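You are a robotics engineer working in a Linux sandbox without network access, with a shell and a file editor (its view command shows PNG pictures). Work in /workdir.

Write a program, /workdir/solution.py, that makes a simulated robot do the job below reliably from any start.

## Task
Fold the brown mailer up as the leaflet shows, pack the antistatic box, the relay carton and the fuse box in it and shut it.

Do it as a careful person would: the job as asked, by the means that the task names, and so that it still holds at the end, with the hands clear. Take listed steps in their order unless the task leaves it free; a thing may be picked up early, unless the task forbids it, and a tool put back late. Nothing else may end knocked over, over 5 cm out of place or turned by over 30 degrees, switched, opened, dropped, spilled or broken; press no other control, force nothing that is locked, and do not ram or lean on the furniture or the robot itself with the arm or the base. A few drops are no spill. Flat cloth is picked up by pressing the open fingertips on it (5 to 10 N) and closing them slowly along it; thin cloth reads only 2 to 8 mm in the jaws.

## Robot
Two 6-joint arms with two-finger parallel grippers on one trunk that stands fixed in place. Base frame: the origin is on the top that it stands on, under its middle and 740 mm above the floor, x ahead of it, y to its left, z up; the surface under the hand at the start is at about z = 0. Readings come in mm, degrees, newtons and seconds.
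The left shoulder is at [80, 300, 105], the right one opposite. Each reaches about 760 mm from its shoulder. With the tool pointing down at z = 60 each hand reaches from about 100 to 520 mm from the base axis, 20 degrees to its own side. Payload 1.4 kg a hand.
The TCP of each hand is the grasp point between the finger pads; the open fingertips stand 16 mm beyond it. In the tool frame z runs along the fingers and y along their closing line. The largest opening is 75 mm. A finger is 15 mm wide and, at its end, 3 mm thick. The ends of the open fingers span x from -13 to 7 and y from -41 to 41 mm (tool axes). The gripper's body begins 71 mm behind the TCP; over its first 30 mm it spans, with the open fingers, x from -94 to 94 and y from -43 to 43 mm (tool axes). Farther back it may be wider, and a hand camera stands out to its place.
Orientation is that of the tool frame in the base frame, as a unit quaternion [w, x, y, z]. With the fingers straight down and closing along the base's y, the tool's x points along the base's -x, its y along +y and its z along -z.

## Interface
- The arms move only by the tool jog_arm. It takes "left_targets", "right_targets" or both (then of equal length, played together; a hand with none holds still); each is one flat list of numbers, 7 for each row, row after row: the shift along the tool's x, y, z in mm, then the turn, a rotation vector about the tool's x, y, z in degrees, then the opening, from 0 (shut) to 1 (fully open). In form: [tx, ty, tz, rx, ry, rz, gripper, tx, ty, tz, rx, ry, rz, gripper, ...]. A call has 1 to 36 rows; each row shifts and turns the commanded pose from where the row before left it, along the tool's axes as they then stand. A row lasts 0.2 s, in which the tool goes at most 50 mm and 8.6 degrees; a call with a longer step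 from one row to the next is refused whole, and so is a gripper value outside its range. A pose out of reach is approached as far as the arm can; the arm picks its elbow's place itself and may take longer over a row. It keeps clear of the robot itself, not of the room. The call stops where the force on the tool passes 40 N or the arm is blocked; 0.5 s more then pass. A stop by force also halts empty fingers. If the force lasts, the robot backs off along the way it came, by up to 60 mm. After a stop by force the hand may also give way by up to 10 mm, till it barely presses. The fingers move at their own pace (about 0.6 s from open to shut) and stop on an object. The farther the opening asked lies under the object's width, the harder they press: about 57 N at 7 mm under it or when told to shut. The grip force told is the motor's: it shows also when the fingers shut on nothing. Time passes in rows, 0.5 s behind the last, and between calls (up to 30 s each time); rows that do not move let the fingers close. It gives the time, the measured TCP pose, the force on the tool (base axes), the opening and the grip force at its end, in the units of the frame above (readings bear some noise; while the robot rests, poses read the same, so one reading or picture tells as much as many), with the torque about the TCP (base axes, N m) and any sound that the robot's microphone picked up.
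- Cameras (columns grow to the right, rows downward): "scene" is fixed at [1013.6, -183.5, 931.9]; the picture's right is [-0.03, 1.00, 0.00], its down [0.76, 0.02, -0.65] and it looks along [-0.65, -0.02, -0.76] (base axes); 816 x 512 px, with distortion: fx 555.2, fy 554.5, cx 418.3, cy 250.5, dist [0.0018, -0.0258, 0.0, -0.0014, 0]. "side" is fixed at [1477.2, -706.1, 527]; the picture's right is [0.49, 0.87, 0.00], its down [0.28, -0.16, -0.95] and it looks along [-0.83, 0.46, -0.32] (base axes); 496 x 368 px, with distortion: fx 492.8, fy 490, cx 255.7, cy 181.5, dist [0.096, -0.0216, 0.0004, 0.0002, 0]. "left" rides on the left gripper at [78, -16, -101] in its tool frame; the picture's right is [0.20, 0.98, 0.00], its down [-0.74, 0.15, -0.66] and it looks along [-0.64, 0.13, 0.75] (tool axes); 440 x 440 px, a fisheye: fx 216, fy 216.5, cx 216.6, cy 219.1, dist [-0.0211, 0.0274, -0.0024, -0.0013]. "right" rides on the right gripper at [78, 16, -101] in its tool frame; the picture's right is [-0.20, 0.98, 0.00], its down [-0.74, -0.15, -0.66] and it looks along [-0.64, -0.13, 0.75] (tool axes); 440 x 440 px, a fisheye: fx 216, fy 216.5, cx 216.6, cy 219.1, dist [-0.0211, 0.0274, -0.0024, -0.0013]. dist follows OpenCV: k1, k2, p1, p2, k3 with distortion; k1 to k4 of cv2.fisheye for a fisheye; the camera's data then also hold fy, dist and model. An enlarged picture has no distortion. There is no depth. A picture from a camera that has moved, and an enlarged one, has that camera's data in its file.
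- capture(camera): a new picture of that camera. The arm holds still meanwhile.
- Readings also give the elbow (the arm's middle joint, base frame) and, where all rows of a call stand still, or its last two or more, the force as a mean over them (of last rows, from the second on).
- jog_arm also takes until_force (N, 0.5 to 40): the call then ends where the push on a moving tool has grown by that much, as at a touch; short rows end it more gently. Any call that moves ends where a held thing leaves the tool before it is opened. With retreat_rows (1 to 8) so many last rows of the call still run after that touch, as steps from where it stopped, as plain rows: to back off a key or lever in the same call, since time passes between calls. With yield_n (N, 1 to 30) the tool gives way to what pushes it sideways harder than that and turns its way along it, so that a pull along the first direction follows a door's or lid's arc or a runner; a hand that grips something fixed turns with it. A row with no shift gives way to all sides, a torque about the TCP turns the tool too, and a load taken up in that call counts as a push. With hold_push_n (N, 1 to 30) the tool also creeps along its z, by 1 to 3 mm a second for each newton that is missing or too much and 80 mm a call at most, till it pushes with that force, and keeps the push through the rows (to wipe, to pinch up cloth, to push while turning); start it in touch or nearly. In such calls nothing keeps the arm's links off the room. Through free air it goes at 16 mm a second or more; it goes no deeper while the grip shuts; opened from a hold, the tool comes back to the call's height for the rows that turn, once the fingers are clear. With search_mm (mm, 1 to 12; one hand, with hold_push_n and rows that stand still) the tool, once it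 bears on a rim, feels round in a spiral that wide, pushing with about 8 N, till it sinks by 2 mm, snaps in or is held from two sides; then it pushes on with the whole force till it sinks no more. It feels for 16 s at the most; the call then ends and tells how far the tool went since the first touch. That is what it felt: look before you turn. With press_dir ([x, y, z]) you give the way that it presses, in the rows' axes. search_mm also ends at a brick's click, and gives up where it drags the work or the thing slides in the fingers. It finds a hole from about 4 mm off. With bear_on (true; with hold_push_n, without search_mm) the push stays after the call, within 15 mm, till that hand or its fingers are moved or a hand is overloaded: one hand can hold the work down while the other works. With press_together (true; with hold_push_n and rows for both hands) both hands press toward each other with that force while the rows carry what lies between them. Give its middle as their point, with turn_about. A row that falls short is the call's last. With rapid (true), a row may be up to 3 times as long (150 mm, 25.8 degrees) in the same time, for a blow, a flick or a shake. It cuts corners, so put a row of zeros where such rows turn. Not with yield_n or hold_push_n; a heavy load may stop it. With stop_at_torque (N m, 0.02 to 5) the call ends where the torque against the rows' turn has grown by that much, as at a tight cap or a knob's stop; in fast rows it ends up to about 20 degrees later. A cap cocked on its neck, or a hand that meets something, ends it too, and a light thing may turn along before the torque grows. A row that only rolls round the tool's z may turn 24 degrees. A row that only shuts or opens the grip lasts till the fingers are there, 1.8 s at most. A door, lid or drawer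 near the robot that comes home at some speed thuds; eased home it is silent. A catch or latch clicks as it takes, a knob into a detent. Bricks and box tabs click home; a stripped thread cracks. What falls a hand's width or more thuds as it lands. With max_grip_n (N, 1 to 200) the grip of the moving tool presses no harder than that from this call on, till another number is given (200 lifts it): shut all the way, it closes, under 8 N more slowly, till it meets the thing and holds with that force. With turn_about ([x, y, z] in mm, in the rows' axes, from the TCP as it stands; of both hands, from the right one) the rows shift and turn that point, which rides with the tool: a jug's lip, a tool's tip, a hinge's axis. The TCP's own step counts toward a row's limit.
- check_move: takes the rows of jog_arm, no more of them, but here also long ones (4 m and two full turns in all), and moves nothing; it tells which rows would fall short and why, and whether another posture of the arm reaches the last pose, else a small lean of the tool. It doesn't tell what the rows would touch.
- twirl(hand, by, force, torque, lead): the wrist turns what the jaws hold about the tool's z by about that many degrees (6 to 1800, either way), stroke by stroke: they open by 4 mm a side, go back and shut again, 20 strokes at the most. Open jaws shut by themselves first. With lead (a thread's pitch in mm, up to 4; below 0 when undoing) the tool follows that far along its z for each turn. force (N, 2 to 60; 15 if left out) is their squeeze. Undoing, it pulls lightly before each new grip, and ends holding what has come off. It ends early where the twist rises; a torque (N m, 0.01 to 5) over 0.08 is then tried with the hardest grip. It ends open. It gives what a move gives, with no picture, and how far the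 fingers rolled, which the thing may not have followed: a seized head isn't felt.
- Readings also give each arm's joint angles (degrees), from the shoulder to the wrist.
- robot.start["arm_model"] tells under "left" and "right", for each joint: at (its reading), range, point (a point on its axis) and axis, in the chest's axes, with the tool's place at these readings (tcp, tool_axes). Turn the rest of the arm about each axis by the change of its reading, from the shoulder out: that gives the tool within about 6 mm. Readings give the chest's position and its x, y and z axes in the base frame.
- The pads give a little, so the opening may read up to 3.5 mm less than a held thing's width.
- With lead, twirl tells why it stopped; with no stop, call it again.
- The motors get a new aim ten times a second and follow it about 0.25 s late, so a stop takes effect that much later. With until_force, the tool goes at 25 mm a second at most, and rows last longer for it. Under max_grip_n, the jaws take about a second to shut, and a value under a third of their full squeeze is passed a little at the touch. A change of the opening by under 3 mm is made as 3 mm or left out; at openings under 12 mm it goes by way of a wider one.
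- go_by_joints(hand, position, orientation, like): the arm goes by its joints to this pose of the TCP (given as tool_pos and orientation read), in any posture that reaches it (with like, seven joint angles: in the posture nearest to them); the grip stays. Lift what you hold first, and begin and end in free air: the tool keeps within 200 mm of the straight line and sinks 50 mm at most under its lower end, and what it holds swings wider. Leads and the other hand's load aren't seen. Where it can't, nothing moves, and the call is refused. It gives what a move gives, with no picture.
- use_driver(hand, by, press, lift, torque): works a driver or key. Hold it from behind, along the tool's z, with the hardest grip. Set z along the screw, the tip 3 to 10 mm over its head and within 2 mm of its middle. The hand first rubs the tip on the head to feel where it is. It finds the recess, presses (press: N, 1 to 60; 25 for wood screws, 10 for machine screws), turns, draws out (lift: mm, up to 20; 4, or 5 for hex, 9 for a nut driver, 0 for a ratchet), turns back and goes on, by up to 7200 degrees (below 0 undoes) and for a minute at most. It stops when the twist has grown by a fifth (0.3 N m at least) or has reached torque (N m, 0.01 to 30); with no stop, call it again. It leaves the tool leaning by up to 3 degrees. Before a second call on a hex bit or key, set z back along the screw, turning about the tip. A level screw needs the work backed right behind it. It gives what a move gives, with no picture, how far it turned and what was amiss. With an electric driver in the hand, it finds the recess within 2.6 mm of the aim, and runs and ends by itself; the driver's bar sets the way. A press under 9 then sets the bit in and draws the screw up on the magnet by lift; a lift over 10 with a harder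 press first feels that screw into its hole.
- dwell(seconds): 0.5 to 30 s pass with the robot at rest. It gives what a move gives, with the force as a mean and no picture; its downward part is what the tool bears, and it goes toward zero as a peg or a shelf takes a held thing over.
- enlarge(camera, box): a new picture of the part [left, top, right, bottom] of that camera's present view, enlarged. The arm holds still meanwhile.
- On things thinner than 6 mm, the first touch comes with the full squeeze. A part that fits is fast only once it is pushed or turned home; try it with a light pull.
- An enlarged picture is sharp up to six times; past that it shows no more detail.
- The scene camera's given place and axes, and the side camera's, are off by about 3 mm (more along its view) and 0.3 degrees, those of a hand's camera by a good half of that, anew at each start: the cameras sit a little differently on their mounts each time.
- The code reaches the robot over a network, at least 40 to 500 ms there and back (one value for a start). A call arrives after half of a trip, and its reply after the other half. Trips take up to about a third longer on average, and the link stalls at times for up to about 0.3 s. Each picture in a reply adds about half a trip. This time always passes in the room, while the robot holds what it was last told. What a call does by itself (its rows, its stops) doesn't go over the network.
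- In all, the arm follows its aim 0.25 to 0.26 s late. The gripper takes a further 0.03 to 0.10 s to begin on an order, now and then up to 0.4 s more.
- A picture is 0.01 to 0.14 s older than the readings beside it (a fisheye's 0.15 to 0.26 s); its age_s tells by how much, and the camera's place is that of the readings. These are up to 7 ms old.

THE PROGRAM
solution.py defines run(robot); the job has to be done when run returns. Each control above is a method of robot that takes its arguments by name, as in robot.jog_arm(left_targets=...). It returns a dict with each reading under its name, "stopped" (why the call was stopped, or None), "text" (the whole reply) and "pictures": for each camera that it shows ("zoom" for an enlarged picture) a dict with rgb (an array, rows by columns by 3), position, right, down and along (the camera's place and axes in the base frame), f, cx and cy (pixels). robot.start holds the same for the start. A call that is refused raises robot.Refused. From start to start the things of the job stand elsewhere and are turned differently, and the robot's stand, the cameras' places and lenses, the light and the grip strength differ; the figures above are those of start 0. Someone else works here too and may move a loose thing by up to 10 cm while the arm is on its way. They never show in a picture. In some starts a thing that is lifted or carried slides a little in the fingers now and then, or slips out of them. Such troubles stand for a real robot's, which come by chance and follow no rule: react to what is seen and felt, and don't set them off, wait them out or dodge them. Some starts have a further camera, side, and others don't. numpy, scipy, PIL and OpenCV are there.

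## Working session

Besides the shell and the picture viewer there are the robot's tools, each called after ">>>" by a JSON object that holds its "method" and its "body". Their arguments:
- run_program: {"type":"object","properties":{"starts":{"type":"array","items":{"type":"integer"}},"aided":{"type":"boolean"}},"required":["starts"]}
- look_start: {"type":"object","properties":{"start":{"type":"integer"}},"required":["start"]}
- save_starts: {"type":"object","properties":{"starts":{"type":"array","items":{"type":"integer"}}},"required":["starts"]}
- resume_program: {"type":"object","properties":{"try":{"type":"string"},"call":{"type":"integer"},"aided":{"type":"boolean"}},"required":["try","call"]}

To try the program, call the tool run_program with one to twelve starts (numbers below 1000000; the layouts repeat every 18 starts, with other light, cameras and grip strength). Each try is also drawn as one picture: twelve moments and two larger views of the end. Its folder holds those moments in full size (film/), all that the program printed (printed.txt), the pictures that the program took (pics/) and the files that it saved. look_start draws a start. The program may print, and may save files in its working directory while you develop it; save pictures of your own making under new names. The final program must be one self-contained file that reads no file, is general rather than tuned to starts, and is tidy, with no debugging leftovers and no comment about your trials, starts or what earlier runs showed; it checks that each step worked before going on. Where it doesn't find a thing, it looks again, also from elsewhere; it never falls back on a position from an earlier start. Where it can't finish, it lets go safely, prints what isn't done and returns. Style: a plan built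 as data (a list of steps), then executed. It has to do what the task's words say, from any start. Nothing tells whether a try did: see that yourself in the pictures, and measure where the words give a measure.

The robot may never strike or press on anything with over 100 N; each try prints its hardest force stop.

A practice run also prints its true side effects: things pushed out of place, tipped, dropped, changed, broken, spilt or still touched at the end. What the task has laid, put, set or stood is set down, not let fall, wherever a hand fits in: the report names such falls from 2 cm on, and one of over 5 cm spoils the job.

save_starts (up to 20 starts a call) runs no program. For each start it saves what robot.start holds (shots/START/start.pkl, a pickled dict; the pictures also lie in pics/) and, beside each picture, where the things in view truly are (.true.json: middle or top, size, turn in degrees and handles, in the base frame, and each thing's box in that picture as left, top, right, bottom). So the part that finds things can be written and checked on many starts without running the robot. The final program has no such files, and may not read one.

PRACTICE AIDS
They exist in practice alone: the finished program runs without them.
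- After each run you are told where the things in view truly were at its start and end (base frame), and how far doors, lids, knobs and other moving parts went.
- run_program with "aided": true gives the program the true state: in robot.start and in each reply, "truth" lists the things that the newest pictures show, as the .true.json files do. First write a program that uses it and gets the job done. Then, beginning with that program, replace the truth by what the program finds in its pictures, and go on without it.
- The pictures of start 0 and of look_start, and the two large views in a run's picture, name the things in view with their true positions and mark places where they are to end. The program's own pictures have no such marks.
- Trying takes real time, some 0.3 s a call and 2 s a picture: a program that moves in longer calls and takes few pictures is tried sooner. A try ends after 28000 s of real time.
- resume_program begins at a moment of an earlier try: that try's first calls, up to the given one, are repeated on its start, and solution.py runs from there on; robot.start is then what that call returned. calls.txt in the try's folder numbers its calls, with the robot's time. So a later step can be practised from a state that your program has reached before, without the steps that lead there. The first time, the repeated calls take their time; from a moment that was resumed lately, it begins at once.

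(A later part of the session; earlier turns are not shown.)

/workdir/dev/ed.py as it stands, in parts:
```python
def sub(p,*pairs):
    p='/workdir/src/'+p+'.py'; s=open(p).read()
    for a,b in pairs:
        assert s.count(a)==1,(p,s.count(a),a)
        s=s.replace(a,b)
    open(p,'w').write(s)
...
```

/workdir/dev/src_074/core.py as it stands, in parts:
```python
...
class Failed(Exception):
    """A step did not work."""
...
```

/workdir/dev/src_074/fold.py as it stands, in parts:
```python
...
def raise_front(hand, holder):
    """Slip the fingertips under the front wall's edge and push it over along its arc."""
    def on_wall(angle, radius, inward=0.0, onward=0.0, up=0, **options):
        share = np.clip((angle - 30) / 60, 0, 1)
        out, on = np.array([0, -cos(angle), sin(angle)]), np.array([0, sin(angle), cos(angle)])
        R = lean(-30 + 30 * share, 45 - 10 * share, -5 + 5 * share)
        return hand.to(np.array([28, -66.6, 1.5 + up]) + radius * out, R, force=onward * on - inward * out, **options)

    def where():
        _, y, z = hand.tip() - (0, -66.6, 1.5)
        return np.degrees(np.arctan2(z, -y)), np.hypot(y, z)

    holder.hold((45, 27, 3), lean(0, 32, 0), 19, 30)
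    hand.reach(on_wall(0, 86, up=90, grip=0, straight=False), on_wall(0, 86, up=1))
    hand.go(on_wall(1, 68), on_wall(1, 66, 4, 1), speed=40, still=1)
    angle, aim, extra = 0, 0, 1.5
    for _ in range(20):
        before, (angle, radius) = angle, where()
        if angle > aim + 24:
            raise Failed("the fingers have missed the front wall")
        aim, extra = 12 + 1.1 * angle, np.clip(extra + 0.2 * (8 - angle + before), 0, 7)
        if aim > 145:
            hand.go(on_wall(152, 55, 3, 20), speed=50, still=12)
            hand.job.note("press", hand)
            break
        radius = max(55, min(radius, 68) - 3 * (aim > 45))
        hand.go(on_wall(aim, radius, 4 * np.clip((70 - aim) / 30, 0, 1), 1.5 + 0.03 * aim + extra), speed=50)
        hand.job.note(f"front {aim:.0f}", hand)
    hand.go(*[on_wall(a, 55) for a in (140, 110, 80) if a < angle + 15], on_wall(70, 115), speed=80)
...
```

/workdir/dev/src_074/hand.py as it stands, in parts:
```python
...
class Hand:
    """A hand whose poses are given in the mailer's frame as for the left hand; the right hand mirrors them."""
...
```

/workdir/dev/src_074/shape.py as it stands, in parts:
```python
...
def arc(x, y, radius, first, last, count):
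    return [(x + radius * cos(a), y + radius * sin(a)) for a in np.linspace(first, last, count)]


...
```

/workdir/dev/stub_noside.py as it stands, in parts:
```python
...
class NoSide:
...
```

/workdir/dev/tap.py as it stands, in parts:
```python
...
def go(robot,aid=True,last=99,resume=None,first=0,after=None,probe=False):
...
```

```bash
cd /workdir && sed -n '934,1092p' solution.py; grep -n "raise_front" -B 22 -A 12 src/job.py
```

```text
class Hand:
    """A hand whose poses are given in the mailer's frame as for the left hand; the right hand mirrors them."""

    def __init__(self, job, name):
        self.job, self.rig, self.name, self.arm = job, job.rig, name, job.rig.arm[name]
        self.sign = 1 if name == "left" else -1
        self.side = "+" if name == "left" else "-"

    def world(self):
        return self.job.M @ np.diag([self.sign, 1, 1, 1.0])

    def way(self, T, grip=None, force=None, tip=TIP, straight=True):
        flip = np.array([1, self.sign, 1, 1.0])
        return Way(self.world() @ T * flip, grip, None if force is None else self.world()[:3, :3] @ force, tip * flip[:3], straight)

    def to(self, p, R, grip=None, force=None, tip=TIP, straight=True):
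        return self.way(at(p, R, tip), grip, force, tip, straight)

    def local(self, T):
        return np.linalg.inv(self.world()) @ T * [1, self.sign, 1, 1.0]

    def tip(self, tip=TIP):
        return apply(self.local(self.arm.true()), tip)

    def lag(self):
        """How far the fingertips stand from their goal."""
        return self.tip() - apply(self.local(self.arm.fk(self.arm.goal)), TIP)

    def go(self, *ways, **options):
        self.rig.move(**{self.name: ways}, **options)

    def reach(self, *ways, within=1.5, **options):
        """Go through free air and come to stand exactly."""
        self.go(*ways, still=1, **options)
        self.rig.settle(self.name, within=within)

    def follow(self, way, gain):
        """Go to `way` against whatever holds the hand back."""
        self.go(way, speed=50, still=1)
        self.arm.pull(gain, 9)

    def grip(self, opening, squeeze=None, rows=4):
        self.go(Way(grip=opening), still=rows, squeeze=squeeze)
        return self.arm.opening

    def hold(self, p, R, force, opening, tip=TIP):
        """Press the mailer down at p with the fingertips."""
        p = np.array(p, float)
        self.reach(self.to([*p[:2], 115], R, opening, None, tip, False), self.to(p + 10 * UP, R, tip=tip), within=2)
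        self.go(self.to(p, R, tip=tip), self.to(p, R, None, -force * UP, tip), speed=70, still=1)

    def ease(self):
        """Stop pressing and stay there."""
        self.arm.trim = np.zeros(6)
        self.go(Way(self.arm.true()), speed=100)

    def lift(self, height=115, opening=None):
        """Ease off, open the fingers if asked to, and rise straight up."""
        T = self.arm.true()
        self.ease()
        if opening:
            self.grip(opening, 200, 3)
        self.go(Way(pose(max(height - self.arm.tip()[2], 0) * UP) @ T), speed=140)

    def home(self, farther=0):
        """The pose from which the hand's camera looks at the mailer."""
        return self.to([205 + farther, -25, 170 + farther / 2], lean(0, 45, 90), 75, straight=False)


# ---------------------------------------------------------------- folding
# A crease keeps a little over half of the angle that it was bent to, so every panel is bent well past its place.

LEANING = -15        # the lid's angle while its flaps are creased: leaning back, the wings swing clear of the side walls


def pry(hand, edge, out, width, camera, angle):
    """Raise a flat flap: one fingertip pins it at its crease, the other takes its edge, and the hand tips over.

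    The opening at which the fingers stop tells how far from the crease the pinning one stands."""
    edge, out, camera = (np.array([*v, 0.0]) for v in (edge, out, camera))
    R = axes(-UP, camera)
    side = -np.sign(R[:, 1] @ out)
    pin, press = edge - (width - 0.5) * out + 3 * UP, -23 * UP

    def pinning(p, turn, opening, which=side, **options):
        return hand.way(at(p, rot(np.cross(out, UP) * turn) @ R, finger(which, opening)), **options)

    def land():
        hand.reach(pinning(pin + 9 * UP, -2, 75, grip=75))
        hand.go(pinning(pin, -2, 75), pinning(pin, -2, 75, force=press), speed=50, still=1)

    def step(opening, wider):
        """Rest on the outer fingertip and set the pinning one down anew."""
        foot = hand.tip(finger(-side, opening))
        resting = lambda turn, opening: pinning(foot, turn, opening, -side, grip=opening, force=0.5 * press, tip=finger(-side, opening))
        hand.go(resting(0, opening), speed=50, still=2)
        hand.go(resting(-6, opening), speed=50, still=1)
        hand.go(resting(-6, wider), speed=50, still=3)
        hand.go(pinning(foot, 0, wider, -side, force=press), speed=50, still=1)

    hand.go(pinning(pin + 100 * UP, -2, 75, grip=75, straight=False))
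    land()
    for tries_left in (3, 2, 1, 0):
        level = hand.local(hand.arm.true())          # both fingertips are down; most of the press now goes to the pinning one
        hand.go(hand.way(level, force=press, tip=finger(side, 0.68 * hand.arm.opening)), still=1)
        R, opening = level[:3, :3], hand.grip(width - 18, 11, 6)
        amiss = opening + 3 - width
        if -2.2 < amiss < 3 or not tries_left:
            break
        if amiss > -12:
            step(min(opening + 4, 75), min(width + 1.5, 75))
        else:
            pin += 7 * out
            hand.lift(14)
            land()
    tip = finger(side, opening)
    pin = hand.tip(tip)
    hand.go(*[pinning(pin, turn, opening, force=0.9 * press, tip=tip) for turn in (6, angle + 2)], speed=70, turn=33)
    hand.go(pinning(pin, angle + 2, opening, grip=min(opening + 4, 75), force=0.2 * press, tip=tip), still=1)
    hand.grip(75, 200, 3)
    pin[2] = 3
    hand.go(pinning(pin + 7 * UP, angle, opening), pinning(pin + 47 * UP - 7 * out, angle, opening),
            pinning(pin + 107 * UP - 7 * out, 0, opening), speed=120)


def raise_back(hand, holder, angles):
    """Pinch the raised wing, roll lid and back wall over the base, and bend the lid back on the return."""
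    def pinch(wing, back=0, lid=0, x=140, gap=0):
        return frame("wing+", {"back": back, "lid": lid, "wing+": wing}) @ pose((x, 200, 1.5 + gap), axes((-1, 0, 0), (0, -1, 0)))

    first, wing = angles["back"], angles["wing" + hand.side]
    holder.hold((170, -10, 3), lean(0, 35, 90), 19, 0)
    if first < 20:
        R = pinch(52)[:3, :3]
        edge = apply(frame("wing+", {"wing+": wing}), (155.4, 200, 1.5)) + 10 * R[:, 1] * np.sign(R[2, 1])
        scoop = lambda depth: pose(edge + (depth - 16) * R[:, 2], R)
        hand.reach(hand.way(pose(70 * UP) @ scoop(-20), 38, straight=False), hand.way(scoop(-12)))
        hand.go(hand.way(scoop(17)), speed=50)
        hand.go(hand.way(pinch(40, x=154, gap=10)), hand.way(pinch(55, x=154, gap=15)), hand.way(pinch(55, gap=8)), hand.way(pinch(55)), speed=40)
    else:
        hand.reach(hand.way(pinch(wing, first, angles["lid"], 215), 55, straight=False), hand.way(pinch(wing, first, angles["lid"])))
    if hand.grip(0, 200, 5) < 1:
        raise Failed("the wing is not in the fingers")
    rolled = lambda back, **options: hand.way(pinch(np.interp(back, (15, 90, 150, 170), (55, 5, -15, -25)), back), **options)
    for backs in ((15, 30, 45), (60, 75, 90), (105, 120, 135), (150, 160, 170)):
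        if backs[-1] > first:
            hand.go(*[rolled(back) for back in backs if back > first], speed=80, turn=30)
    for force in (18, 22, 25, 28, 28):
        hand.go(rolled(170, force=-force * UP), speed=60, still=8)
        if hand.tip()[2] < 32:
            break
    hand.go(rolled(165), Way(pose(110 * UP) @ rolled(170).T), speed=80)
    for back, lid, angle in ((120, 10, -5), (100, 0, 0), (90, -20, 15), (90, -40, 25), (90, -60, 40), (85, -30, 20)):
        hand.go(hand.way(pinch(angle, back, lid)), speed=80, turn=30)
    hand.grip(38, rows=3)
    hand.go(Way(hand.arm.true() @ pose((0, 0, -70))))
    holder.lift()
```

```bash
cd /workdir && sed -n '1830,1929p' solution.py; grep -n "front" runs/076_start133/printed.txt | head -80
```

```text
# ---------------------------------------------------------------- the plan

class Step:
    """`act` is repeated until `done`. `creases` gives (least, usual, most) degrees for the creases that it works on,
    and `needs` the earlier steps that must still hold."""

    def __init__(self, name, act, *args, creases=None, done=None, unless=None, needs=(), tries=3, look=True):
        self.name, self.act, self.args, self.creases = name, act, args, creases or {}
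        self.check, self.unless, self.needs, self.tries, self.look = done, unless, needs, tries, look

    def done(self, job):
        if self.unless and self.unless():
            return True
        return all(low <= job.angles[c] <= high for c, (low, _, high) in self.creases.items()) and (not self.check or self.check())


def make_plan(job):
    near, far = job.near, job.far
    plan = [
        Step("set the things aside", job.clear_one, job.items, done=lambda: all(map(job.is_ready, job.items)), tries=10, look=False),
        Step("slide the blank in front of the robot", job.slide, 0, done=lambda: job.is_at(0), tries=5),
        Step("measure it there", job.measure_flat, done=lambda: job.measured, look=False),
        Step("pry up a lid wing", pry, near, (-159, 207), (-1, 0), 58.4, (0, 1), 60, creases={"wing" + far.side: (17, 27, 60)}, tries=6),
        Step("raise the back wall", raise_back, far, near, job.angles,
             creases={"back": (70, 83, 100), "lid": (-40, -14, 15), "back ear+": (-180, -38, 180), "back ear-": (-180, -38, 180),
                      "wing" + far.side: (-180, 6, 180)}),
        Step("draw the mailer near", job.slide, 1, done=lambda: job.is_at(1)),
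        Step("pry up the front wall", pry, near, (60, -134), (0, -1), 67.4, (1, 0), 35, creases={"front": (7, 10, 120)}, tries=6),
        Step("raise the front wall", raise_front, near, far,
             creases={"front": (77, 88, 110), "front ear+": (-180, -41, 180), "front ear-": (-180, -41, 180)}),
        Step("push the mailer out", job.slide, 2, done=lambda: job.is_at(2)),
    ]
    walls = []
    for hand in (far, near):
        k = hand.side
        before = [
            Step("fold a back ear in", job.ear, hand, "back", creases={"back ear" + k: (72, 84, 120)}),
            Step("fold a front ear in", job.ear, hand, "front", creases={"front ear" + k: (72, 84, 120)}),
            Step("pry up a side panel", pry, hand, (250, -35), (1, 0), 67, (0, 1), 40, creases={"inner" + k: (7, 13, 120)},
                 unless=partial(job.is_loose, hand), tries=6),
        ]
        stand = Step("stand a side panel up", job.stand, hand, needs=before, unless=partial(job.is_upright, hand),
                     creases={"outer" + k: (30, 50, 120), "inner" + k: (-180, 14, 180)})
        walls.append(Step("roll a side wall over and lock it", job.side, hand, done=partial(job.is_locked, hand), needs=[stand], tries=4,
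                          creases={"outer" + k: (72, 90, 120), "inner" + k: (-180, 95, 180), "front": (-180, 89, 180), "back": (-180, 88, 180)}))
        plan += before + [stand, walls[-1]]
    plan += [Step("pack the " + item.name, job.pack, item, done=partial(job.is_packed, item), needs=walls, tries=5) for item in job.items]
    flap = lambda least: Step("crease the tuck flap", job.on_lid, far, crease_tuck, creases={"tuck": (least, 65, 100), "lid": (-60, -12, 22)})
    wings = [Step("crease a lid wing", job.on_lid, hand, crease_wing, creases={"wing" + hand.side: (84, 92, 115)}) for hand in (near, far)]
    tuck = Step("tuck the lid in", job.shut, creases={"lid": (72, 91, 100), "tuck": (-180, 89, 180)}, needs=[*walls, flap(45), *wings], tries=4)
    home = Step("press the lid home", job.press, creases={"lid": (80, 91, 100)}, done=lambda: job.is_home, needs=[tuck])
    return plan + [flap(58), *wings, tuck, home]


def carry_out(job, step):
    for _ in range(step.tries):
        if step.done(job):
            return
        for earlier in step.needs:
            carry_out(job, earlier)
        if step.creases and job.has_strayed():
            attempt(job, step, job.slide, job.stage)
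            inspect(job, step, {})
        attempt(job, step, step.act, *step.args)
        if step.look:
            inspect(job, step, {crease: usual for crease, (_, usual, _) in step.creases.items()})
    if not step.done(job):
        raise Failed(step.name)


def attempt(job, step, action, *args):
    """Whether the action goes through; if it doesn't, the hands let go."""
    try:
        action(*args)
        return True
    except Failed as trouble:
        print(f"{step.name}: {trouble}")
        job.let_go()
        return False


def inspect(job, step, expected):
    if not any(attempt(job, step, job.look, expected) for _ in range(3)):
        raise Failed(step.name)


def run(robot):
    job = Job(robot)
    plan = [Step("find the mailer and the things", job.survey, done=lambda: job.near is not None, look=False)]
    try:
        carry_out(job, plan[0])
        plan = make_plan(job)
        while plan:
            carry_out(job, plan[0])
            del plan[0]
    except Exception as trouble:
        job.let_go()
        print(f"Stopped at: {trouble}. Not done: " + "; ".join(step.name for step in plan))
```

```bash
cd /workdir && ls runs/076_start133 runs/076_start133/* | head -50; cat runs/076_start133/printed.txt | head; ls -t dev | head -30; cat dev/build.py; cat dev/ed.py
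```

```text
runs/076_start133/calls.txt
runs/076_start133/film.png
runs/076_start133/look01.pkl
runs/076_start133/look02.pkl
runs/076_start133/look03.pkl
runs/076_start133/look04.pkl
runs/076_start133/look05.pkl
runs/076_start133/look06.pkl
runs/076_start133/look07.pkl
runs/076_start133/look08.pkl
runs/076_start133/look09.pkl
runs/076_start133/look10.pkl
runs/076_start133/look11.pkl
runs/076_start133/look12.pkl
runs/076_start133/look13.pkl
runs/076_start133/look14.pkl
runs/076_start133/out.txt
runs/076_start133/printed.txt
runs/076_start133/solution.py
runs/076_start133/step00.pkl
runs/076_start133/step01.pkl
runs/076_start133/step02.pkl
runs/076_start133/step03.pkl
runs/076_start133/step04.pkl
runs/076_start133/step05.pkl
runs/076_start133/step06.pkl
runs/076_start133/step07.pkl

runs/076_start133:
calls.txt
film
film.png
look01.pkl
look02.pkl
look03.pkl
look04.pkl
look05.pkl
look06.pkl
look07.pkl
look08.pkl
look09.pkl
look10.pkl
look11.pkl
look12.pkl
look13.pkl
look14.pkl
out.txt
pics
printed.txt
solution.py
t94.py
__pycache__
stub_noside.py
t93.py
solution_074.py
src_074
t92.py
t91.py
tap.py
t90.py
t89.py
t88.py
t87.py
t86.py
src_073
sim.py
t83.py
t85.py
t84.py
solution_071.py
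src_072
t82.py
looks.py
t81.py
t80.py
stub.py
src_071
t70.py
src_070
ov.sh
"""concatenate src into one file, without the dev notes"""
import re,sys,ast
out=[]
for m in 'core shape sight track hand fold job plan'.split():
    s=open(f'/workdir/src/{m}.py').read()
    s=re.sub(r'^from (core|shape|sight|track|hand|fold|job) import \*\n+','',s,flags=re.M)
    s=re.sub(r'^ *(hand\.job|self)\.note\(.*\n','',s,flags=re.M)
    s=s.replace('    def note(self, *args):\n        pass\n\n','')
    s=re.sub(r'^ *self\.misfit = .*\n','',s,flags=re.M)
    out.append(s.strip('\n'))
s=open('/workdir/src/head.txt').read()+'\n\n\n'.join(out)+'\n'
ast.parse(s); assert 'note' not in s
open(sys.argv[1] if len(sys.argv)>1 else '/workdir/out/built.py','w').write(s); print(len(s.split('\n')),'lines')
def sub(p,*pairs):
    p='/workdir/src/'+p+'.py'; s=open(p).read()
    for a,b in pairs:
        assert s.count(a)==1,(p,s.count(a),a)
        s=s.replace(a,b)
    open(p,'w').write(s)
def block(p,first,after,text):
    p='/workdir/src/'+p+'.py'; s=open(p).read(); a=s.index(first); b=s.index(after,a+1) if after else len(s)
    open(p,'w').write(s[:a]+text+s[b:])
```

```bash
cd /workdir && grep -n -i "front" runs/076_start133/out.txt | cut -c1-220 | head -70; cat dev/stub_noside.py; diff -r src dev/src_074 -x __pycache__ && echo src same
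```

```text
11:#1 slide the blank in front of the robot c78 t=119
43:#6 pry up the front wall c167 t=292
61:#7 raise the front wall c214 t=393
62:   . front 11 c225 l(12,-143,17) e(-16,-9,3) o0.0 g45 N4/20  (-0.6,0.7,0.9)
63:   . front 24 c226 l(13,-130,27) e(-15,-2,-2) o0.0 g46 N8/20  (-0.6,0.7,0.9)
64:   . front 37 c227 l(17,-116,37) e(-11,6,-5) o0.0 g45 N6/20  (-0.6,0.7,0.9)
65:   . front 51 c228 l(33,-64,45) e(5,39,-1) o0.0 g46 N8/19  (-0.6,0.7,0.9)
66:raise the front wall: the fingers have missed the front wall
68:   . front 11 c251 l(16,-144,19) e(-12,-11,5) o0.0 g44 N5/21  (-0.6,1.2,0.8)
69:   . front 26 c252 l(17,-137,29) e(-11,-10,-2) o0.0 g44 N2/20  (-0.6,1.2,0.8)
70:   . front 35 c253 l(19,-128,36) e(-9,-6,-5) o0.0 g44 N5/20  (-0.6,1.2,0.8)
71:   . front 44 c254 l(28,-90,49) e(0,26,1) o0.0 g44 N5/20  (-0.6,1.2,0.8)
72:   . front 83 c255 l(35,-40,51) e(7,34,-5) o0.0 g44 N2/21  (-0.6,1.2,0.8)
73:raise the front wall: the fingers have missed the front wall
75:   . front 10 c278 l(11,-143,16) e(-17,-10,3) o0.0 g46 N1/21  (-0.8,0.9,0.0)
76:   . front 24 c279 l(13,-135,28) e(-15,-6,-1) o0.0 g46 N2/21  (-0.8,0.9,0.0)
77:   . front 36 c280 l(15,-124,36) e(-13,-2,-5) o0.0 g46 N6/21  (-0.8,0.9,0.0)
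78:   . front 46 c281 l(28,-71,49) e(0,40,2) o0.0 g46 N1/21  (-0.8,0.9,0.0)
79:raise the front wall: the fingers have missed the front wall
81:FAILED raise the front wall
import sys; sys.path.insert(0,'/workdir/dev')
from tap import *
class NoSide:
    def __init__(s,robot):
        s._r=robot; s.Refused=robot.Refused
        s.start={**robot.start,'pictures':{c:p for c,p in robot.start['pictures'].items() if c!='side'}}
    def __getattr__(s,name):
        def call(**kw):
            assert kw.get('camera')!='side'
            return getattr(s._r,name)(**kw)
        return call
def run(robot): go(NoSide(robot),aid=False)
src same
```

```bash
cd /workdir && grep -n "pry up the front\|raise the front" runs/076_start133/calls.txt | head; wc -l runs/076_start133/calls.txt; tail -60 runs/076_start133/out.txt | cut -c1-200; cat dev/tap.py | head -120
```

```text
295 runs/076_start133/calls.txt
 look7 0.85 t=201 M=(388,71,83) moved(-3.2,-1.1,0.4) err(0.9,-1.5,-0.6) W-=33[28]
#4 raise the back wall c125 t=201
   . pinch c136 r(109,196,25) e(-3,-2,1) o2.0 g60 N17/1 W-=55 (-0.9,1.5,0.6)
   . roll 45 c137 r(120,147,104) e(1,-2,-2) o2.0 g60 N16/3 B=31 L=15 (-2.8,-5.9,2.6)
   . roll 90 c138 r(124,67,134) e(0,2,0) o2.0 g60 N17/1 B=31 W-=6 L=13 (-2.0,-4.7,2.6)
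   . roll 135 c139 r(122,-26,109) e(-2,-3,11) o2.0 g60 N17/1 B=31 W-=-9 L=13 (-2.0,-4.7,2.6)
   . roll 170 c140 r(116,-60,64) e(-5,1,28) o2.1 g60 N17/6 B=31 BE+=-6 BE-=-6 W-=-19 L=13 (-2.0,-4.7,2.6)
   . press c141 r(118,-59,45) e(-3,3,10) o2.3 g60 N15/18 B=31 BE+=-27 BE-=-27 W-=-21 L=13 (-2.6,-0.8,1.6)
   . press c142 r(119,-57,38) e(-2,4,2) o2.4 g60 N16/21 B=31 BE+=-42 BE-=-42 W-=-22 L=13 (-2.9,1.2,0.6)
   . press c143 r(121,-56,25) e(-0,5,-10) o2.4 g60 N17/21 B=31 BE+=-75 BE-=-42 W-=-24 L=13 (-3.3,4.2,-0.4)
   . back 120 10 c145 r(126,-12,118) e(2,-5,7) o2.0 g60 N15/5 B=31 BE+=-38 BE-=-38 W-=-4 L=13 (-10.6,-1.0,0.6)
   . back 100 0 c146 r(126,41,139) e(2,-3,8) o2.0 g60 N16/8 B=31 BE+=-38 BE-=-38 W-=1 (-10.6,-1.0,1.6)
   . back 90 -20 c147 r(125,86,134) e(2,5,3) o2.0 g60 N16/5 B=31 BE+=-39 BE-=-38 W-=17 L=-10 (-9.1,2.3,0.6)
   . back 90 -40 c148 r(124,112,130) e(2,13,5) o2.0 g60 N16/5 B=77 BE+=-40 BE-=-38 W-=26 L=-21 (-8.3,3.4,-0.4)
   . back 90 -60 c149 r(118,130,121) e(1,17,4) o2.0 g60 N16/5 B=76 BE+=-40 BE-=-38 W-=40 L=-42 (-7.4,4.6,-1.4)
   . back 85 -30 c150 r(122,106,129) e(0,4,2) o2.0 g61 N17/1 B=76 BE+=-39 BE-=-38 W-=23 L=-27 (-7.6,5.6,-1.4)
 look8 0.81 t=270 M=(384,65,81) moved(-6.3,4.0,-1.8) err(1.3,-1.6,-0.4) B=83[76] L=-18[-18] BE+=-39[-39] BE-=-37[-38] W-=6[7]
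#5 draw the mailer near c158 t=270
   . slide [140   0   3] [-140    0    3] [-0.9 -3.4  0. ] [-10.8  -5.4   0. ] z [np.float64(2.0), np.float64(2.0)] c161 N7/11 B=76 (-39.4,75.9,8.4)
   . slide [140   0   3] [-140    0    3] [ 1.6 -0.6  0. ] [-0.1 -0.3  0. ] z [np.float64(2.0), np.float64(2.0)] c162 N9/8 B=76 (-43.4,81.3,7.4)
 look9 0.84 t=292 M=(298,36,88) moved(2.8,-4.7,-1.5) err(1.1,-0.8,-0.5)
#6 pry up the front wall c167 t=292
   . pry down c172 l(59,-105,-7) e(1,-1,-1) o74.2 g0 F59.2,-142.0,-8.5/58.6,-67.8,-6.4 N23/1  (-1.1,0.8,0.5)
   . pry shut c173 l(58,-104,-7) e(0,-1,-1) o62.7 g12 F58.4,-135.5,-8.5/57.8,-72.8,-6.4 N25/1  (-0.8,-3.2,0.5)
   . pry 35 c174 l(58,-91,14) e(-0,7,2) o62.6 g11 F58.3,-117.8,30.7/57.4,-65.1,-3.0 N24/1 F=35 (-0.8,-3.2,0.5)
 look10 0.83 t=321 M=(303,36,88) moved(0.3,-4.7,-0.6) err(1.1,-0.6,-0.0) F=7[9]
   . pry down c187 l(59,-107,-6) e(0,-1,-0) o74.4 g0 F58.8,-143.7,-8.0/58.3,-69.4,-5.0 N23/1  (-1.1,0.6,0.0)
   . pry shut c188 l(58,-109,-7) e(-0,-3,-1) o61.6 g9 F58.4,-139.9,-8.1/58.1,-78.4,-6.0 N23/1  (-0.5,-7.4,0.0)
   . pry step c191 l(58,-107,-1) e(-0,1,2) o69.2 g0 F58.2,-140.8,-6.4/58.0,-72.5,4.6 N12/1  (-1.8,-4.5,0.0)
   . pry down c193 l(58,-106,-6) e(1,-1,-0) o68.9 g0 F58.3,-140.8,-8.1/57.5,-72.0,-4.8 N20/1  (-1.8,-4.5,0.0)
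   . pry shut c194 l(58,-109,-7) e(1,-3,-0) o62.1 g10 F58.3,-140.0,-7.9/57.6,-77.9,-5.4 N22/1  (-0.5,-7.4,0.0)
   . pry step c197 l(58,-108,-1) e(-0,0,1) o68.8 g0 F58.1,-141.8,-6.7/57.5,-74.0,4.9 N11/1  (-1.6,-6.5,0.0)
   . pry down c199 l(58,-108,-6) e(1,-1,-0) o68.4 g0 F58.3,-141.7,-8.2/56.9,-73.4,-4.5 N22/1  (-1.6,-6.5,0.0)
   . pry shut c200 l(57,-111,-7) e(0,-4,-1) o60.8 g7 F57.7,-141.1,-8.1/56.4,-80.4,-5.4 N22/1  (-0.5,-8.4,0.0)
   . pry step c203 l(57,-108,-0) e(0,1,2) o68.4 g0 F57.9,-142.0,-6.4/56.9,-74.7,5.5 N13/1  (-1.6,-6.5,0.0)
   . pry down c205 l(57,-109,-6) e(0,-1,0) o68.0 g0 F57.9,-142.4,-8.1/56.1,-74.6,-3.1 N22/1  (-1.6,-6.5,0.0)
   . pry shut c206 l(57,-114,-6) e(-0,-6,-1) o55.5 g10 F57.4,-141.3,-8.0/56.0,-85.9,-4.8 N21/1  (-0.5,-8.4,0.0)
   . pry 35 c207 l(56,-100,15) e(-0,9,3) o55.5 g10 F56.8,-124.0,28.5/55.3,-76.1,0.6 N27/1 F=41 (-0.5,-8.4,0.0)
 look11 0.81 t=393 M=(314,36,87) moved(0.2,-11.1,-0.9) err(0.6,-0.7,-0.9) F=10[12]
#7 raise the front wall c214 t=393
   . front 11 c225 l(12,-143,17) e(-16,-9,3) o0.0 g45 N4/20  (-0.6,0.7,0.9)
   . front 24 c226 l(13,-130,27) e(-15,-2,-2) o0.0 g46 N8/20  (-0.6,0.7,0.9)
   . front 37 c227 l(17,-116,37) e(-11,6,-5) o0.0 g45 N6/20  (-0.6,0.7,0.9)
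   . front 51 c228 l(33,-64,45) e(5,39,-1) o0.0 g46 N8/19  (-0.6,0.7,0.9)
raise the front wall: the fingers have missed the front wall
 look12 0.83 t=434 M=(307,34,85) moved(-2.6,6.3,-1.9) err(0.6,-1.2,-0.8) F=10[12] FE+=2[1] FE-=0[1]
   . front 11 c251 l(16,-144,19) e(-12,-11,5) o0.0 g44 N5/21  (-0.6,1.2,0.8)
   . front 26 c252 l(17,-137,29) e(-11,-10,-2) o0.0 g44 N2/20  (-0.6,1.2,0.8)
   . front 35 c253 l(19,-128,36) e(-9,-6,-5) o0.0 g44 N5/20  (-0.6,1.2,0.8)
   . front 44 c254 l(28,-90,49) e(0,26,1) o0.0 g44 N5/20  (-0.6,1.2,0.8)
   . front 83 c255 l(35,-40,51) e(7,34,-5) o0.0 g44 N2/21  (-0.6,1.2,0.8)
raise the front wall: the fingers have missed the front wall
 look13 0.81 t=476 M=(303,33,84) moved(-1.3,4.1,-1.3) err(0.8,-0.9,-0.0) F=10[12] FE+=2[1] FE-=-1[1]
   . front 10 c278 l(11,-143,16) e(-17,-10,3) o0.0 g46 N1/21  (-0.8,0.9,0.0)
   . front 24 c279 l(13,-135,28) e(-15,-6,-1) o0.0 g46 N2/21  (-0.8,0.9,0.0)
   . front 36 c280 l(15,-124,36) e(-13,-2,-5) o0.0 g46 N6/21  (-0.8,0.9,0.0)
   . front 46 c281 l(28,-71,49) e(0,40,2) o0.0 g46 N1/21  (-0.8,0.9,0.0)
raise the front wall: the fingers have missed the front wall
 look14 0.82 t=517 M=(297,31,83) moved(-2.5,6.0,-0.8) err(0.2,-0.7,-0.8) F=10[12] FE+=2[1] FE-=-0[1]
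FAILED raise the front wall
"""harness: logs, truth comparison, dataset, resume"""
import sys,pickle,glob,os,traceback,time; sys.path[:0]=['/workdir/src']
from plan import *
np.set_printoptions(suppress=True,precision=1,linewidth=200)
NAMES={'back wall':'back','front wall':'front','lid':'lid','tuck flap':'tuck'}
for w,k in(('right','+'),('left','-')):
    for a,b in(('back ear','back ear'),('front ear','front ear'),('inner wall','inner'),('outer wall','outer'),('wall top','top'),('lid wing','wing')): NAMES[f'{w} {a}']=b+k
short=lambda n:''.join(w[0] for w in n.rstrip('+-').split()).upper().replace('T','T' if n=='tuck' else 't')+(n[-1] if n[-1] in'+-' else '')
f0=lambda v:','.join(f'{x:.0f}' for x in v)
class Tap:
    def __init__(s,robot): s.robot,s.start,s.Refused,s.calls,s.A,s.P,s.t,s.fresh=robot,robot.start,robot.Refused,0,{},{},0,set(); s.see(robot.start)
    def __getstate__(s): return {k:v for k,v in s.__dict__.items() if k not in('robot','Refused')}
    def __setstate__(s,d): s.__dict__.update(d)
    def see(s,r):
        t=r.get('truth') or []; s.t=r.get('t',s.t)
        for x in t['things'] if isinstance(t,dict) else t:
            n=NAMES.get(x['name'][13:])
            if n and 'now' in x: s.A[n]=x['now']; s.fresh.add(n)
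            elif 'centre' in x and 'yaw' in x: s.P[x['name']]=(*x['centre'],x['yaw'],x.get('tilt',0)); s.fresh.add(x['name'])
    def __getattr__(s,name):
        if name.startswith('_') or name=='robot': raise AttributeError(name)
        def call(**kw):
            s.calls+=1
            try: r=getattr(s.robot,name)(**kw)
            except s.Refused as e: print('  REFUSED',name,str(e)[:150]); raise
            s.see(r); s.W={h:r.get(h+'_wrist_force',s.__dict__.get('W',{}).get(h)) for h in HANDS}
            if name=='jog_arm':
                extra=[l for l in r['text'].split('\n') if not l.startswith(('t:','left_','right_','chest','truth','stops so far','head pan','hardest press')) and 'joints allow' not in l]
                if extra: print(f'  NOTE c{s.calls}',' / '.join(extra)[:170])
            return r
        return call
def _slim(v):
    d={k:x for k,x in v.__dict__.items() if k not in('log','tint','maps')}; d['lens']={k:x for k,x in v.lens.items() if k!='rgb'}; return d
View.__getstate__=_slim
def pack_view(v):
    L=dict(v.lens); L['rgb']=cv2.imencode('.png',L['rgb'])[1]; return dict(camera=v.camera,lens=L,T=v.T,table=v.table,posture=getattr(v,'posture',None))
class Lab(Job):
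    aid=True; D=np.eye(4); step=''; n=0; detail=''; probe=False; share=''
    def truth(s):
        b=s.rig.robot.P.get('brown mailer'); return None if b is None else s.D@place(b[0],b[1],b[3])
    def off(s,T,U): D=inv(T)@U; return f'({D[0,3]:.1f},{D[1,3]:.1f},{heading(D):.1f})'
    def save(s,kind,views,**kw):
        tap=s.rig.robot; s.n+=1
        pickle.dump(dict(kind=kind,step=s.step,views=[pack_view(v) for v in views],M=s.M,angles=dict(s.angles),true=s.truth(),A=dict(tap.A),P=dict(tap.P),fresh=set(tap.fresh),D=s.D,table=s.table,
            q={h:(a.q,a.offset,a.opening) for h,a in s.rig.arm.items()},model=tap.start['arm_model'],**kw),open(f'{"probe" if kind=="probe" else "look"}{s.n:02d}.pkl','wb'))
    def calibrate(s,stations):
        V=Job.calibrate(s,stations); E=s.eyes; s.D=np.eye(4); T=s.truth()
        print(' calib',len(E.sightings),'sightings',''.join(v.camera[:2]+' ' for v,*_ in E.sightings),'rms',np.sqrt((E.misfit**2).mean()).round(2),'L',E.errors['left'][6:],'R',E.errors['right'][6:],'M-true',T is not None and s.off(T,s.M))
        s.save('calib',V)
        if T is not None: s.D=s.M@inv(T)
        return V
    def spot(s,item,views,z=0,near=None,misfit=4.5):
        r=Job.spot(s,item,views,z,near,misfit); b=s.rig.robot.P.get(item.name)
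        if near is not None: s.save('spot',views,item=item.name,T=item.T,found=r)
        if r and b: U=s.D@place(b[0],b[1],b[3]); U=U@place(0,0,180*(abs(heading(inv(U)@item.T))>90)); print('  spot',item.name[:5],views[0].camera,len(views),f0(b),s.off(U,item.T))
        else: print('  spot',item.name[:5],r,item.T is not None and f0([*item.T[:2,3],heading(item.T)]))
        return r
    def measure(s,views,expected):
        tap=s.rig.robot; s.save('look',views,expected=expected); T=s.truth(); was=s.M
        ok=True
        if s.aid: s.M=T; s.angles.update(tap.A)
        else: ok=Job.measure(s,views,expected)
        show=[c for c in PANELS if c in expected or (c in tap.fresh and abs(tap.A.get(c,0)-s.angles[c])>6 and not(c[-1] in'+-' and is_rolled(s.angles,c[-1]) and 'wing' not in c))]
        print(f' look{s.n} {s.share} t={tap.t:.0f} M=({f0([*s.M[:2,3],heading(s.M)])}) moved{s.off(was,s.M)}',*([] if s.aid or T is None else ['err'+s.off(T,s.M)]),*[f'{short(c)}={s.angles[c]:.0f}'+(f'[{tap.A[c]:.0f}]' if c in tap.A and not s.aid else '') for c in show],
              *([f'tilt {tap.P["brown mailer"][4]}'] if T is not None and tap.P['brown mailer'][4] else []))
        tap.fresh.clear(); return ok
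    def note(s,tag,*hands):
        tap=s.rig.robot
        if tag.startswith('share'): s.share=tag[6:]; return
        if s.probe and hands and not tag.startswith(('press','top','shut','pry')): h=hands[0]; tap.fresh.clear(); s.save('probe',[s.eyes.capture(h.name)],tag=tag,bend=h.arm.bend,goal=h.arm.goal,command=h.arm.command)
        o=f'   . {tag} c{tap.calls}'
        for h in hands:
            a=h.arm; p=h.tip(); o+=f' {h.name[0]}({f0(p)}) e({f0(p-apply(h.local(a.fk(a.goal)),TIP))}) o{a.opening:.1f} g{a.squeeze:.0f}'
            if a.opening>20: o+=' F'+'/'.join(','.join(f'{x:.1f}' for x in h.tip(finger(k,a.opening-3))) for k in(1,-1))
        if tag=='rim': s.eyes.enlarge('scene',apply(s.M,[(x,y,z) for x in(-170,170) for y in(-80,80) for z in(0,130)]))
        if s.detail and tag.startswith(s.detail): tap.enlarge(camera=h.name,box=[140,160,300,260])
        o+=' N'+'/'.join(f'{np.linalg.norm(tap.W[h]):.0f}' for h in HANDS)
        T=s.truth(); o+=' '+' '.join(f'{short(c)}={v:.0f}' for c,v in tap.A.items() if abs(v-s.angles[c])>3)
        print(o,s.off(s.M,T) if T is not None else '')
def find_state(pattern,t):
    """the saved state, among runs matching the pattern, whose last call ended at time t"""
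    for d in sorted(glob.glob(f'/workdir/runs/{pattern}_start*'),reverse=True):
        if not os.path.exists(d+'/calls.txt') or not os.path.exists(d+'/out.txt'): continue
        T={l.split()[0]:l.split()[1] for l in open(d+'/calls.txt') if len(l.split())>2}
        for l in open(d+'/out.txt'):
            if l.startswith(('#','END')):
                c=l.split()[-2][1:]
                if c in T and abs(float(T[c])-t)<0.06:
                    f=f"{d}/step{int(l.split()[0][1:]):02d}.pkl" if l[0]=='#' else sorted(glob.glob(d+'/step*.pkl'))[-1]
                    print('resumed',f[14:]); return pickle.load(open(f,'rb'))
def go(robot,aid=True,last=99,resume=None,first=0,after=None,probe=False):
    sys.stdout=open('out.txt','w',buffering=1)
    try:
        if resume:
            j=find_state(resume,robot.start['t']); tap=j.rig.robot; tap.robot,tap.Refused=robot,robot.Refused; first=j.next
            for it in j.items: it.__class__=Item
        else:
            j=Lab(Tap(robot)); tap=j.rig.robot; j.step='survey'; j.aid=aid
            carry_out(j,Step('survey',j.survey,done=lambda:j.near is not None,look=False))
        j.aid=aid; j.probe=probe
        for i,st in list(enumerate(make_plan(j)))[first:last+1]:
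            j.next=i; j.step=st.name; pickle.dump(j,open(f'step{i:02d}.pkl','wb')); print(f'#{i} {st.name} c{tap.calls} t={tap.t:.0f}')
            carry_out(j,st)
        j.next=last+1; pickle.dump(j,open(f'step{last+1:02d}.pkl','wb')); print(f'END c{tap.calls} t={tap.t:.0f}')
        if after: after(j)
    except Failed as e: print('FAILED',e)
    except Exception: print(traceback.format_exc()[-900:])
```

```bash
cd /workdir && python3 - <<'E'
import sys; sys.path.insert(0,'dev')
from ed import *
sub('fold',
('''    """Slip the fingertips under the front wall's edge and push it over along its arc."""''',
 '''    """Slip the fingertips under the front wall's edge and push it over along its arc. After a miss they go in lower."""'''),
('''on_wall(0, 86, up=1))
    hand.go(on_wall(1, 68), on_wall(1, 66, 4, 1), speed=40, still=1)''',
 '''on_wall(0, 86, up=1 - hand.lower))
    hand.go(on_wall(1, 68, up=-hand.lower), on_wall(1, 66, 4, 1, up=-hand.lower), speed=40, still=1)'''),
('''        if angle > aim + 24:
            raise Failed("the fingers have missed''','''        if angle > aim + 24:
            hand.lower += 5
            raise Failed("the fingers have missed'''))
sub('hand',
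('''        self.side = "+" if name == "left" else "-"
''','''        self.side = "+" if name == "left" else "-"
        self.lower = 0          # how much lower than reckoned the fingertips have to go to get under an edge
'''))
E
cat > solution.py <<'E'
import sys; sys.path.insert(0,'/workdir/dev')
from tap import *
from stub_noside import NoSide
Hand.lower=0
def run(robot): go(NoSide(robot),aid=False,resume='076',last=8)
E
grep -n "^214 \|^ *214" runs/076_start133/calls.txt; grep -l "t=393" runs/076_start*/out.txt
```

```text
214:214 393.1 s enlarge
runs/076_start133/out.txt
runs/076_start140/out.txt
```

```bash
cd /workdir && grep "t=393" runs/076_start140/out.txt; c=$(grep "^#.*t=393" runs/076_start140/out.txt | awk '{print substr($(NF-1),2)}'); [ -n "$c" ] && grep "^$c " runs/076_start140/calls.txt
```

```text
 look13 0.86 t=393 M=(300,34,89) moved(1.3,-7.3,-1.1) err(-0.0,-0.7,-0.1)
#6 pry up the front wall c205 t=393
205 392.9 s enlarge
```

>>> {"method": "resume_program", "body": {"try": "076_start133", "call": 214, "aided": true}}

```text
start 133: the program ran to its end; ended at 520 s after 85 calls; force stops 0; side effects: none; picture: runs/077_start133/film.png
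truly, at the start (base frame, mm): brown mailer middle [257.0, 270.0, 2.0], turned 100.0 degrees; antistatic box middle [412.0, -245.0, 9.0], turned -63.0 degrees; brown mailer inside top [253.0, 269.0, 3.0], turned 100.0 degrees; relay carton middle [153.0, 25.0, 9.0], turned 96.0 degrees; fuse box middle [302.0, -254.0, 9.0], turned 50.0 degrees; brown mailer front wall middle [355.0, 288.0, 2.0], turned to 0.0 degrees (shut 90.0, open 0.0); brown mailer right front ear middle [330.0, 420.0, 2.0], turned to -0.0 degrees (shut 90.0, open 0.0); brown mailer left front ear middle [378.0, 155.0, 2.0], turned to -0.0 degrees (shut 90.0, open 0.0); brown mailer right outer wall middle [231.0, 410.0, 2.0], turned to 0.0 degrees (shut 90.0, open 0.0); brown mailer left outer wall middle [282.0, 130.0, 2.0], turned to 0.0 degrees (shut 90.0, open 0.0); brown mailer right wall top middle [225.0, 447.0, 2.0], turned to 0.0 degrees (shut 90.0, open 0.0); brown mailer left wall top middle [289.0, 93.0, 2.0], turned to 0.0 degrees (shut 90.0, open 0.0); brown mailer back wall middle [158.0, 252.0, 2.0], turned to -0.0 degrees (shut 90.0, open 0.0); brown mailer right inner wall middle [218.0, 483.0, 2.0], turned to 0.0 degrees (shut 90.0, open 0.0); brown mailer left inner wall middle [295.0, 57.0, 2.0], turned to 0.0 degrees (shut 90.0, open 0.0); brown mailer right back ear middle [135.0, 385.0, 2.0], turned to 0.0 degrees (shut 90.0, open 0.0)
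truly, at the end (base frame, mm): brown mailer middle [297.0, 25.0, 2.0], turned 82.0 degrees; antistatic box middle [284.0, -332.0, 9.0], turned 15.0 degrees; brown mailer inside top [293.0, 26.0, 3.0], turned 82.0 degrees; relay carton middle [391.0, -332.0, 9.0], turned -16.0 degrees; fuse box middle [249.0, -265.0, 9.0], turned 59.0 degrees; brown mailer right lid wing middle [208.0, 160.0, 128.0], turned to 0.1 degrees (shut 90.0, open 0.0); brown mailer left lid wing middle [178.0, -83.0, 129.0], turned to 6.3 degrees (shut 90.0, open 0.0); brown mailer right inner wall middle [325.0, 240.0, 2.0], turned to 0.3 degrees (shut 90.0, open 0.0); brown mailer left inner wall middle [269.0, -190.0, 2.0], turned to 0.2 degrees (shut 90.0, open 0.0); brown mailer right wall top middle [320.0, 203.0, 2.0], turned to 0.1 degrees (shut 90.0, open 0.0); brown mailer left wall top middle [273.0, -153.0, 2.0], turned to 0.2 degrees (shut 90.0, open 0.0); brown mailer right outer wall middle [316.0, 166.0, 2.0], turned to 0.1 degrees (shut 90.0, open 0.0); brown mailer left outer wall middle [278.0, -116.0, 2.0], turned to 0.1 degrees (shut 90.0, open 0.0); brown mailer left front ear middle [377.0, -122.0, 9.0], turned to 0.6 degrees (shut 90.0, open 0.0); brown mailer right front ear middle [412.0, 146.0, 9.0], turned to 0.8 degrees (shut 90.0, open 0.0); brown mailer right back ear middle [228.0, 166.0, 31.0], turned to -31.3 degrees (shut 90.0, open 0.0)
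truly, parts that move: brown mailer front wall turns from 90 (shut) to 0 (open) degrees: 0 at the start, 0 to 41.1 on the way, 11.9 at the end; brown mailer right front ear turns from 90 (shut) to 0 (open) degrees: -0 at the start, -0 to 1.4 on the way, 0.8 at the end; brown mailer left front ear turns from 90 (shut) to 0 (open) degrees: -0 at the start, -0 to 0.8 on the way, 0.6 at the end; brown mailer right outer wall turns from 90 (shut) to 0 (open) degrees: 0 at the start, -3.8 to 1.3 on the way, 0.1 at the end; brown mailer left outer wall turns from 90 (shut) to 0 (open) degrees: 0 at the start, 0 to 0.8 on the way, 0.1 at the end; brown mailer right wall top turns from 90 (shut) to 0 (open) degrees: 0 at the start, -0.1 to 9 on the way, 0.1 at the end; brown mailer left wall top turns from 90 (shut) to 0 (open) degrees: 0 at the start, -0.4 to 0.3 on the way, 0.2 at the end; brown mailer back wall turns from 90 (shut) to 0 (open) degrees: -0 at the start, -0.1 to 82.1 on the way, 80.9 at the end
```

```bash
cd /workdir && cp solution.py dev/stub_resume133.py && cp dev/solution_074.py solution.py; cut -c1-200 runs/077_start133/out.txt
```

```text
resumed 076_start133/step07.pkl
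#7 raise the front wall c214 t=393
   . front 11 c224 l(10,-146,16) e(-18,-12,2) o0.0 g46 N4/20  (-0.6,0.7,0.9)
   . front 24 c225 l(10,-141,28) e(-18,-12,-1) o0.0 g45 N2/21  (-0.6,0.7,0.9)
   . front 34 c226 l(11,-130,35) e(-17,-6,-4) o0.0 g46 N2/21  (-0.6,0.7,0.9)
   . front 43 c227 l(21,-90,49) e(-7,27,1) o0.0 g46 N6/20  (-0.6,0.7,0.9)
   . front 82 c228 l(30,-47,50) e(2,27,-6) o0.0 g46 N7/21  (-0.6,0.7,0.9)
raise the front wall: the fingers have missed the front wall
 look12 0.83 t=433 M=(306,35,86) moved(-1.1,7.8,-1.0) err(1.2,-0.8,-1.0) F=10[12] FE+=2[1] FE-=0[1]
   . front 10 c252 l(10,-143,13) e(-18,-9,-1) o0.0 g44 N7/21  (-1.2,0.8,1.0)
   . front 21 c253 l(12,-135,21) e(-16,-5,-5) o0.0 g44 N3/19  (-1.2,0.8,1.0)
   . front 30 c254 l(13,-128,27) e(-15,-2,-9) o0.0 g44 N3/21  (-1.2,0.8,1.0)
   . front 37 c255 l(17,-105,36) e(-11,15,-5) o0.0 g44 N7/20  (-1.2,0.8,1.0)
   . front 58 c256 l(30,-57,45) e(2,38,-3) o0.0 g44 N5/20  (-1.2,0.8,1.0)
raise the front wall: the fingers have missed the front wall
 look13 0.82 t=476 M=(303,35,85) moved(-0.4,2.3,-1.1) err(1.2,-1.4,-0.0) F=10[12] FE+=2[1] FE-=-1[1] tilt 1
   . front 9 c281 l(11,-145,13) e(-17,-12,0) o0.0 g46 N4/20 B=82 (-1.2,1.4,1.0)
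   . front 21 c282 l(13,-139,24) e(-15,-9,-2) o0.0 g46 N8/20 B=82 (-1.2,1.4,1.0)
   . front 31 c283 l(12,-130,32) e(-16,-5,-4) o0.0 g46 N2/19 B=82 (-1.2,1.4,1.0)
   . front 40 c284 l(19,-105,44) e(-9,14,-2) o0.0 g46 N9/20 B=82 (-1.2,1.4,1.0)
   . front 65 c285 l(29,-66,48) e(1,24,-3) o0.0 g46 N6/20 B=82 (-1.2,1.4,1.0)
raise the front wall: the fingers have missed the front wall
 look14 0.84 t=520 M=(297,33,84) moved(-2.0,6.1,-1.0) err(0.9,-1.1,0.0) F=10[12] FE+=2[1] FE-=-0[1]
FAILED raise the front wall
```

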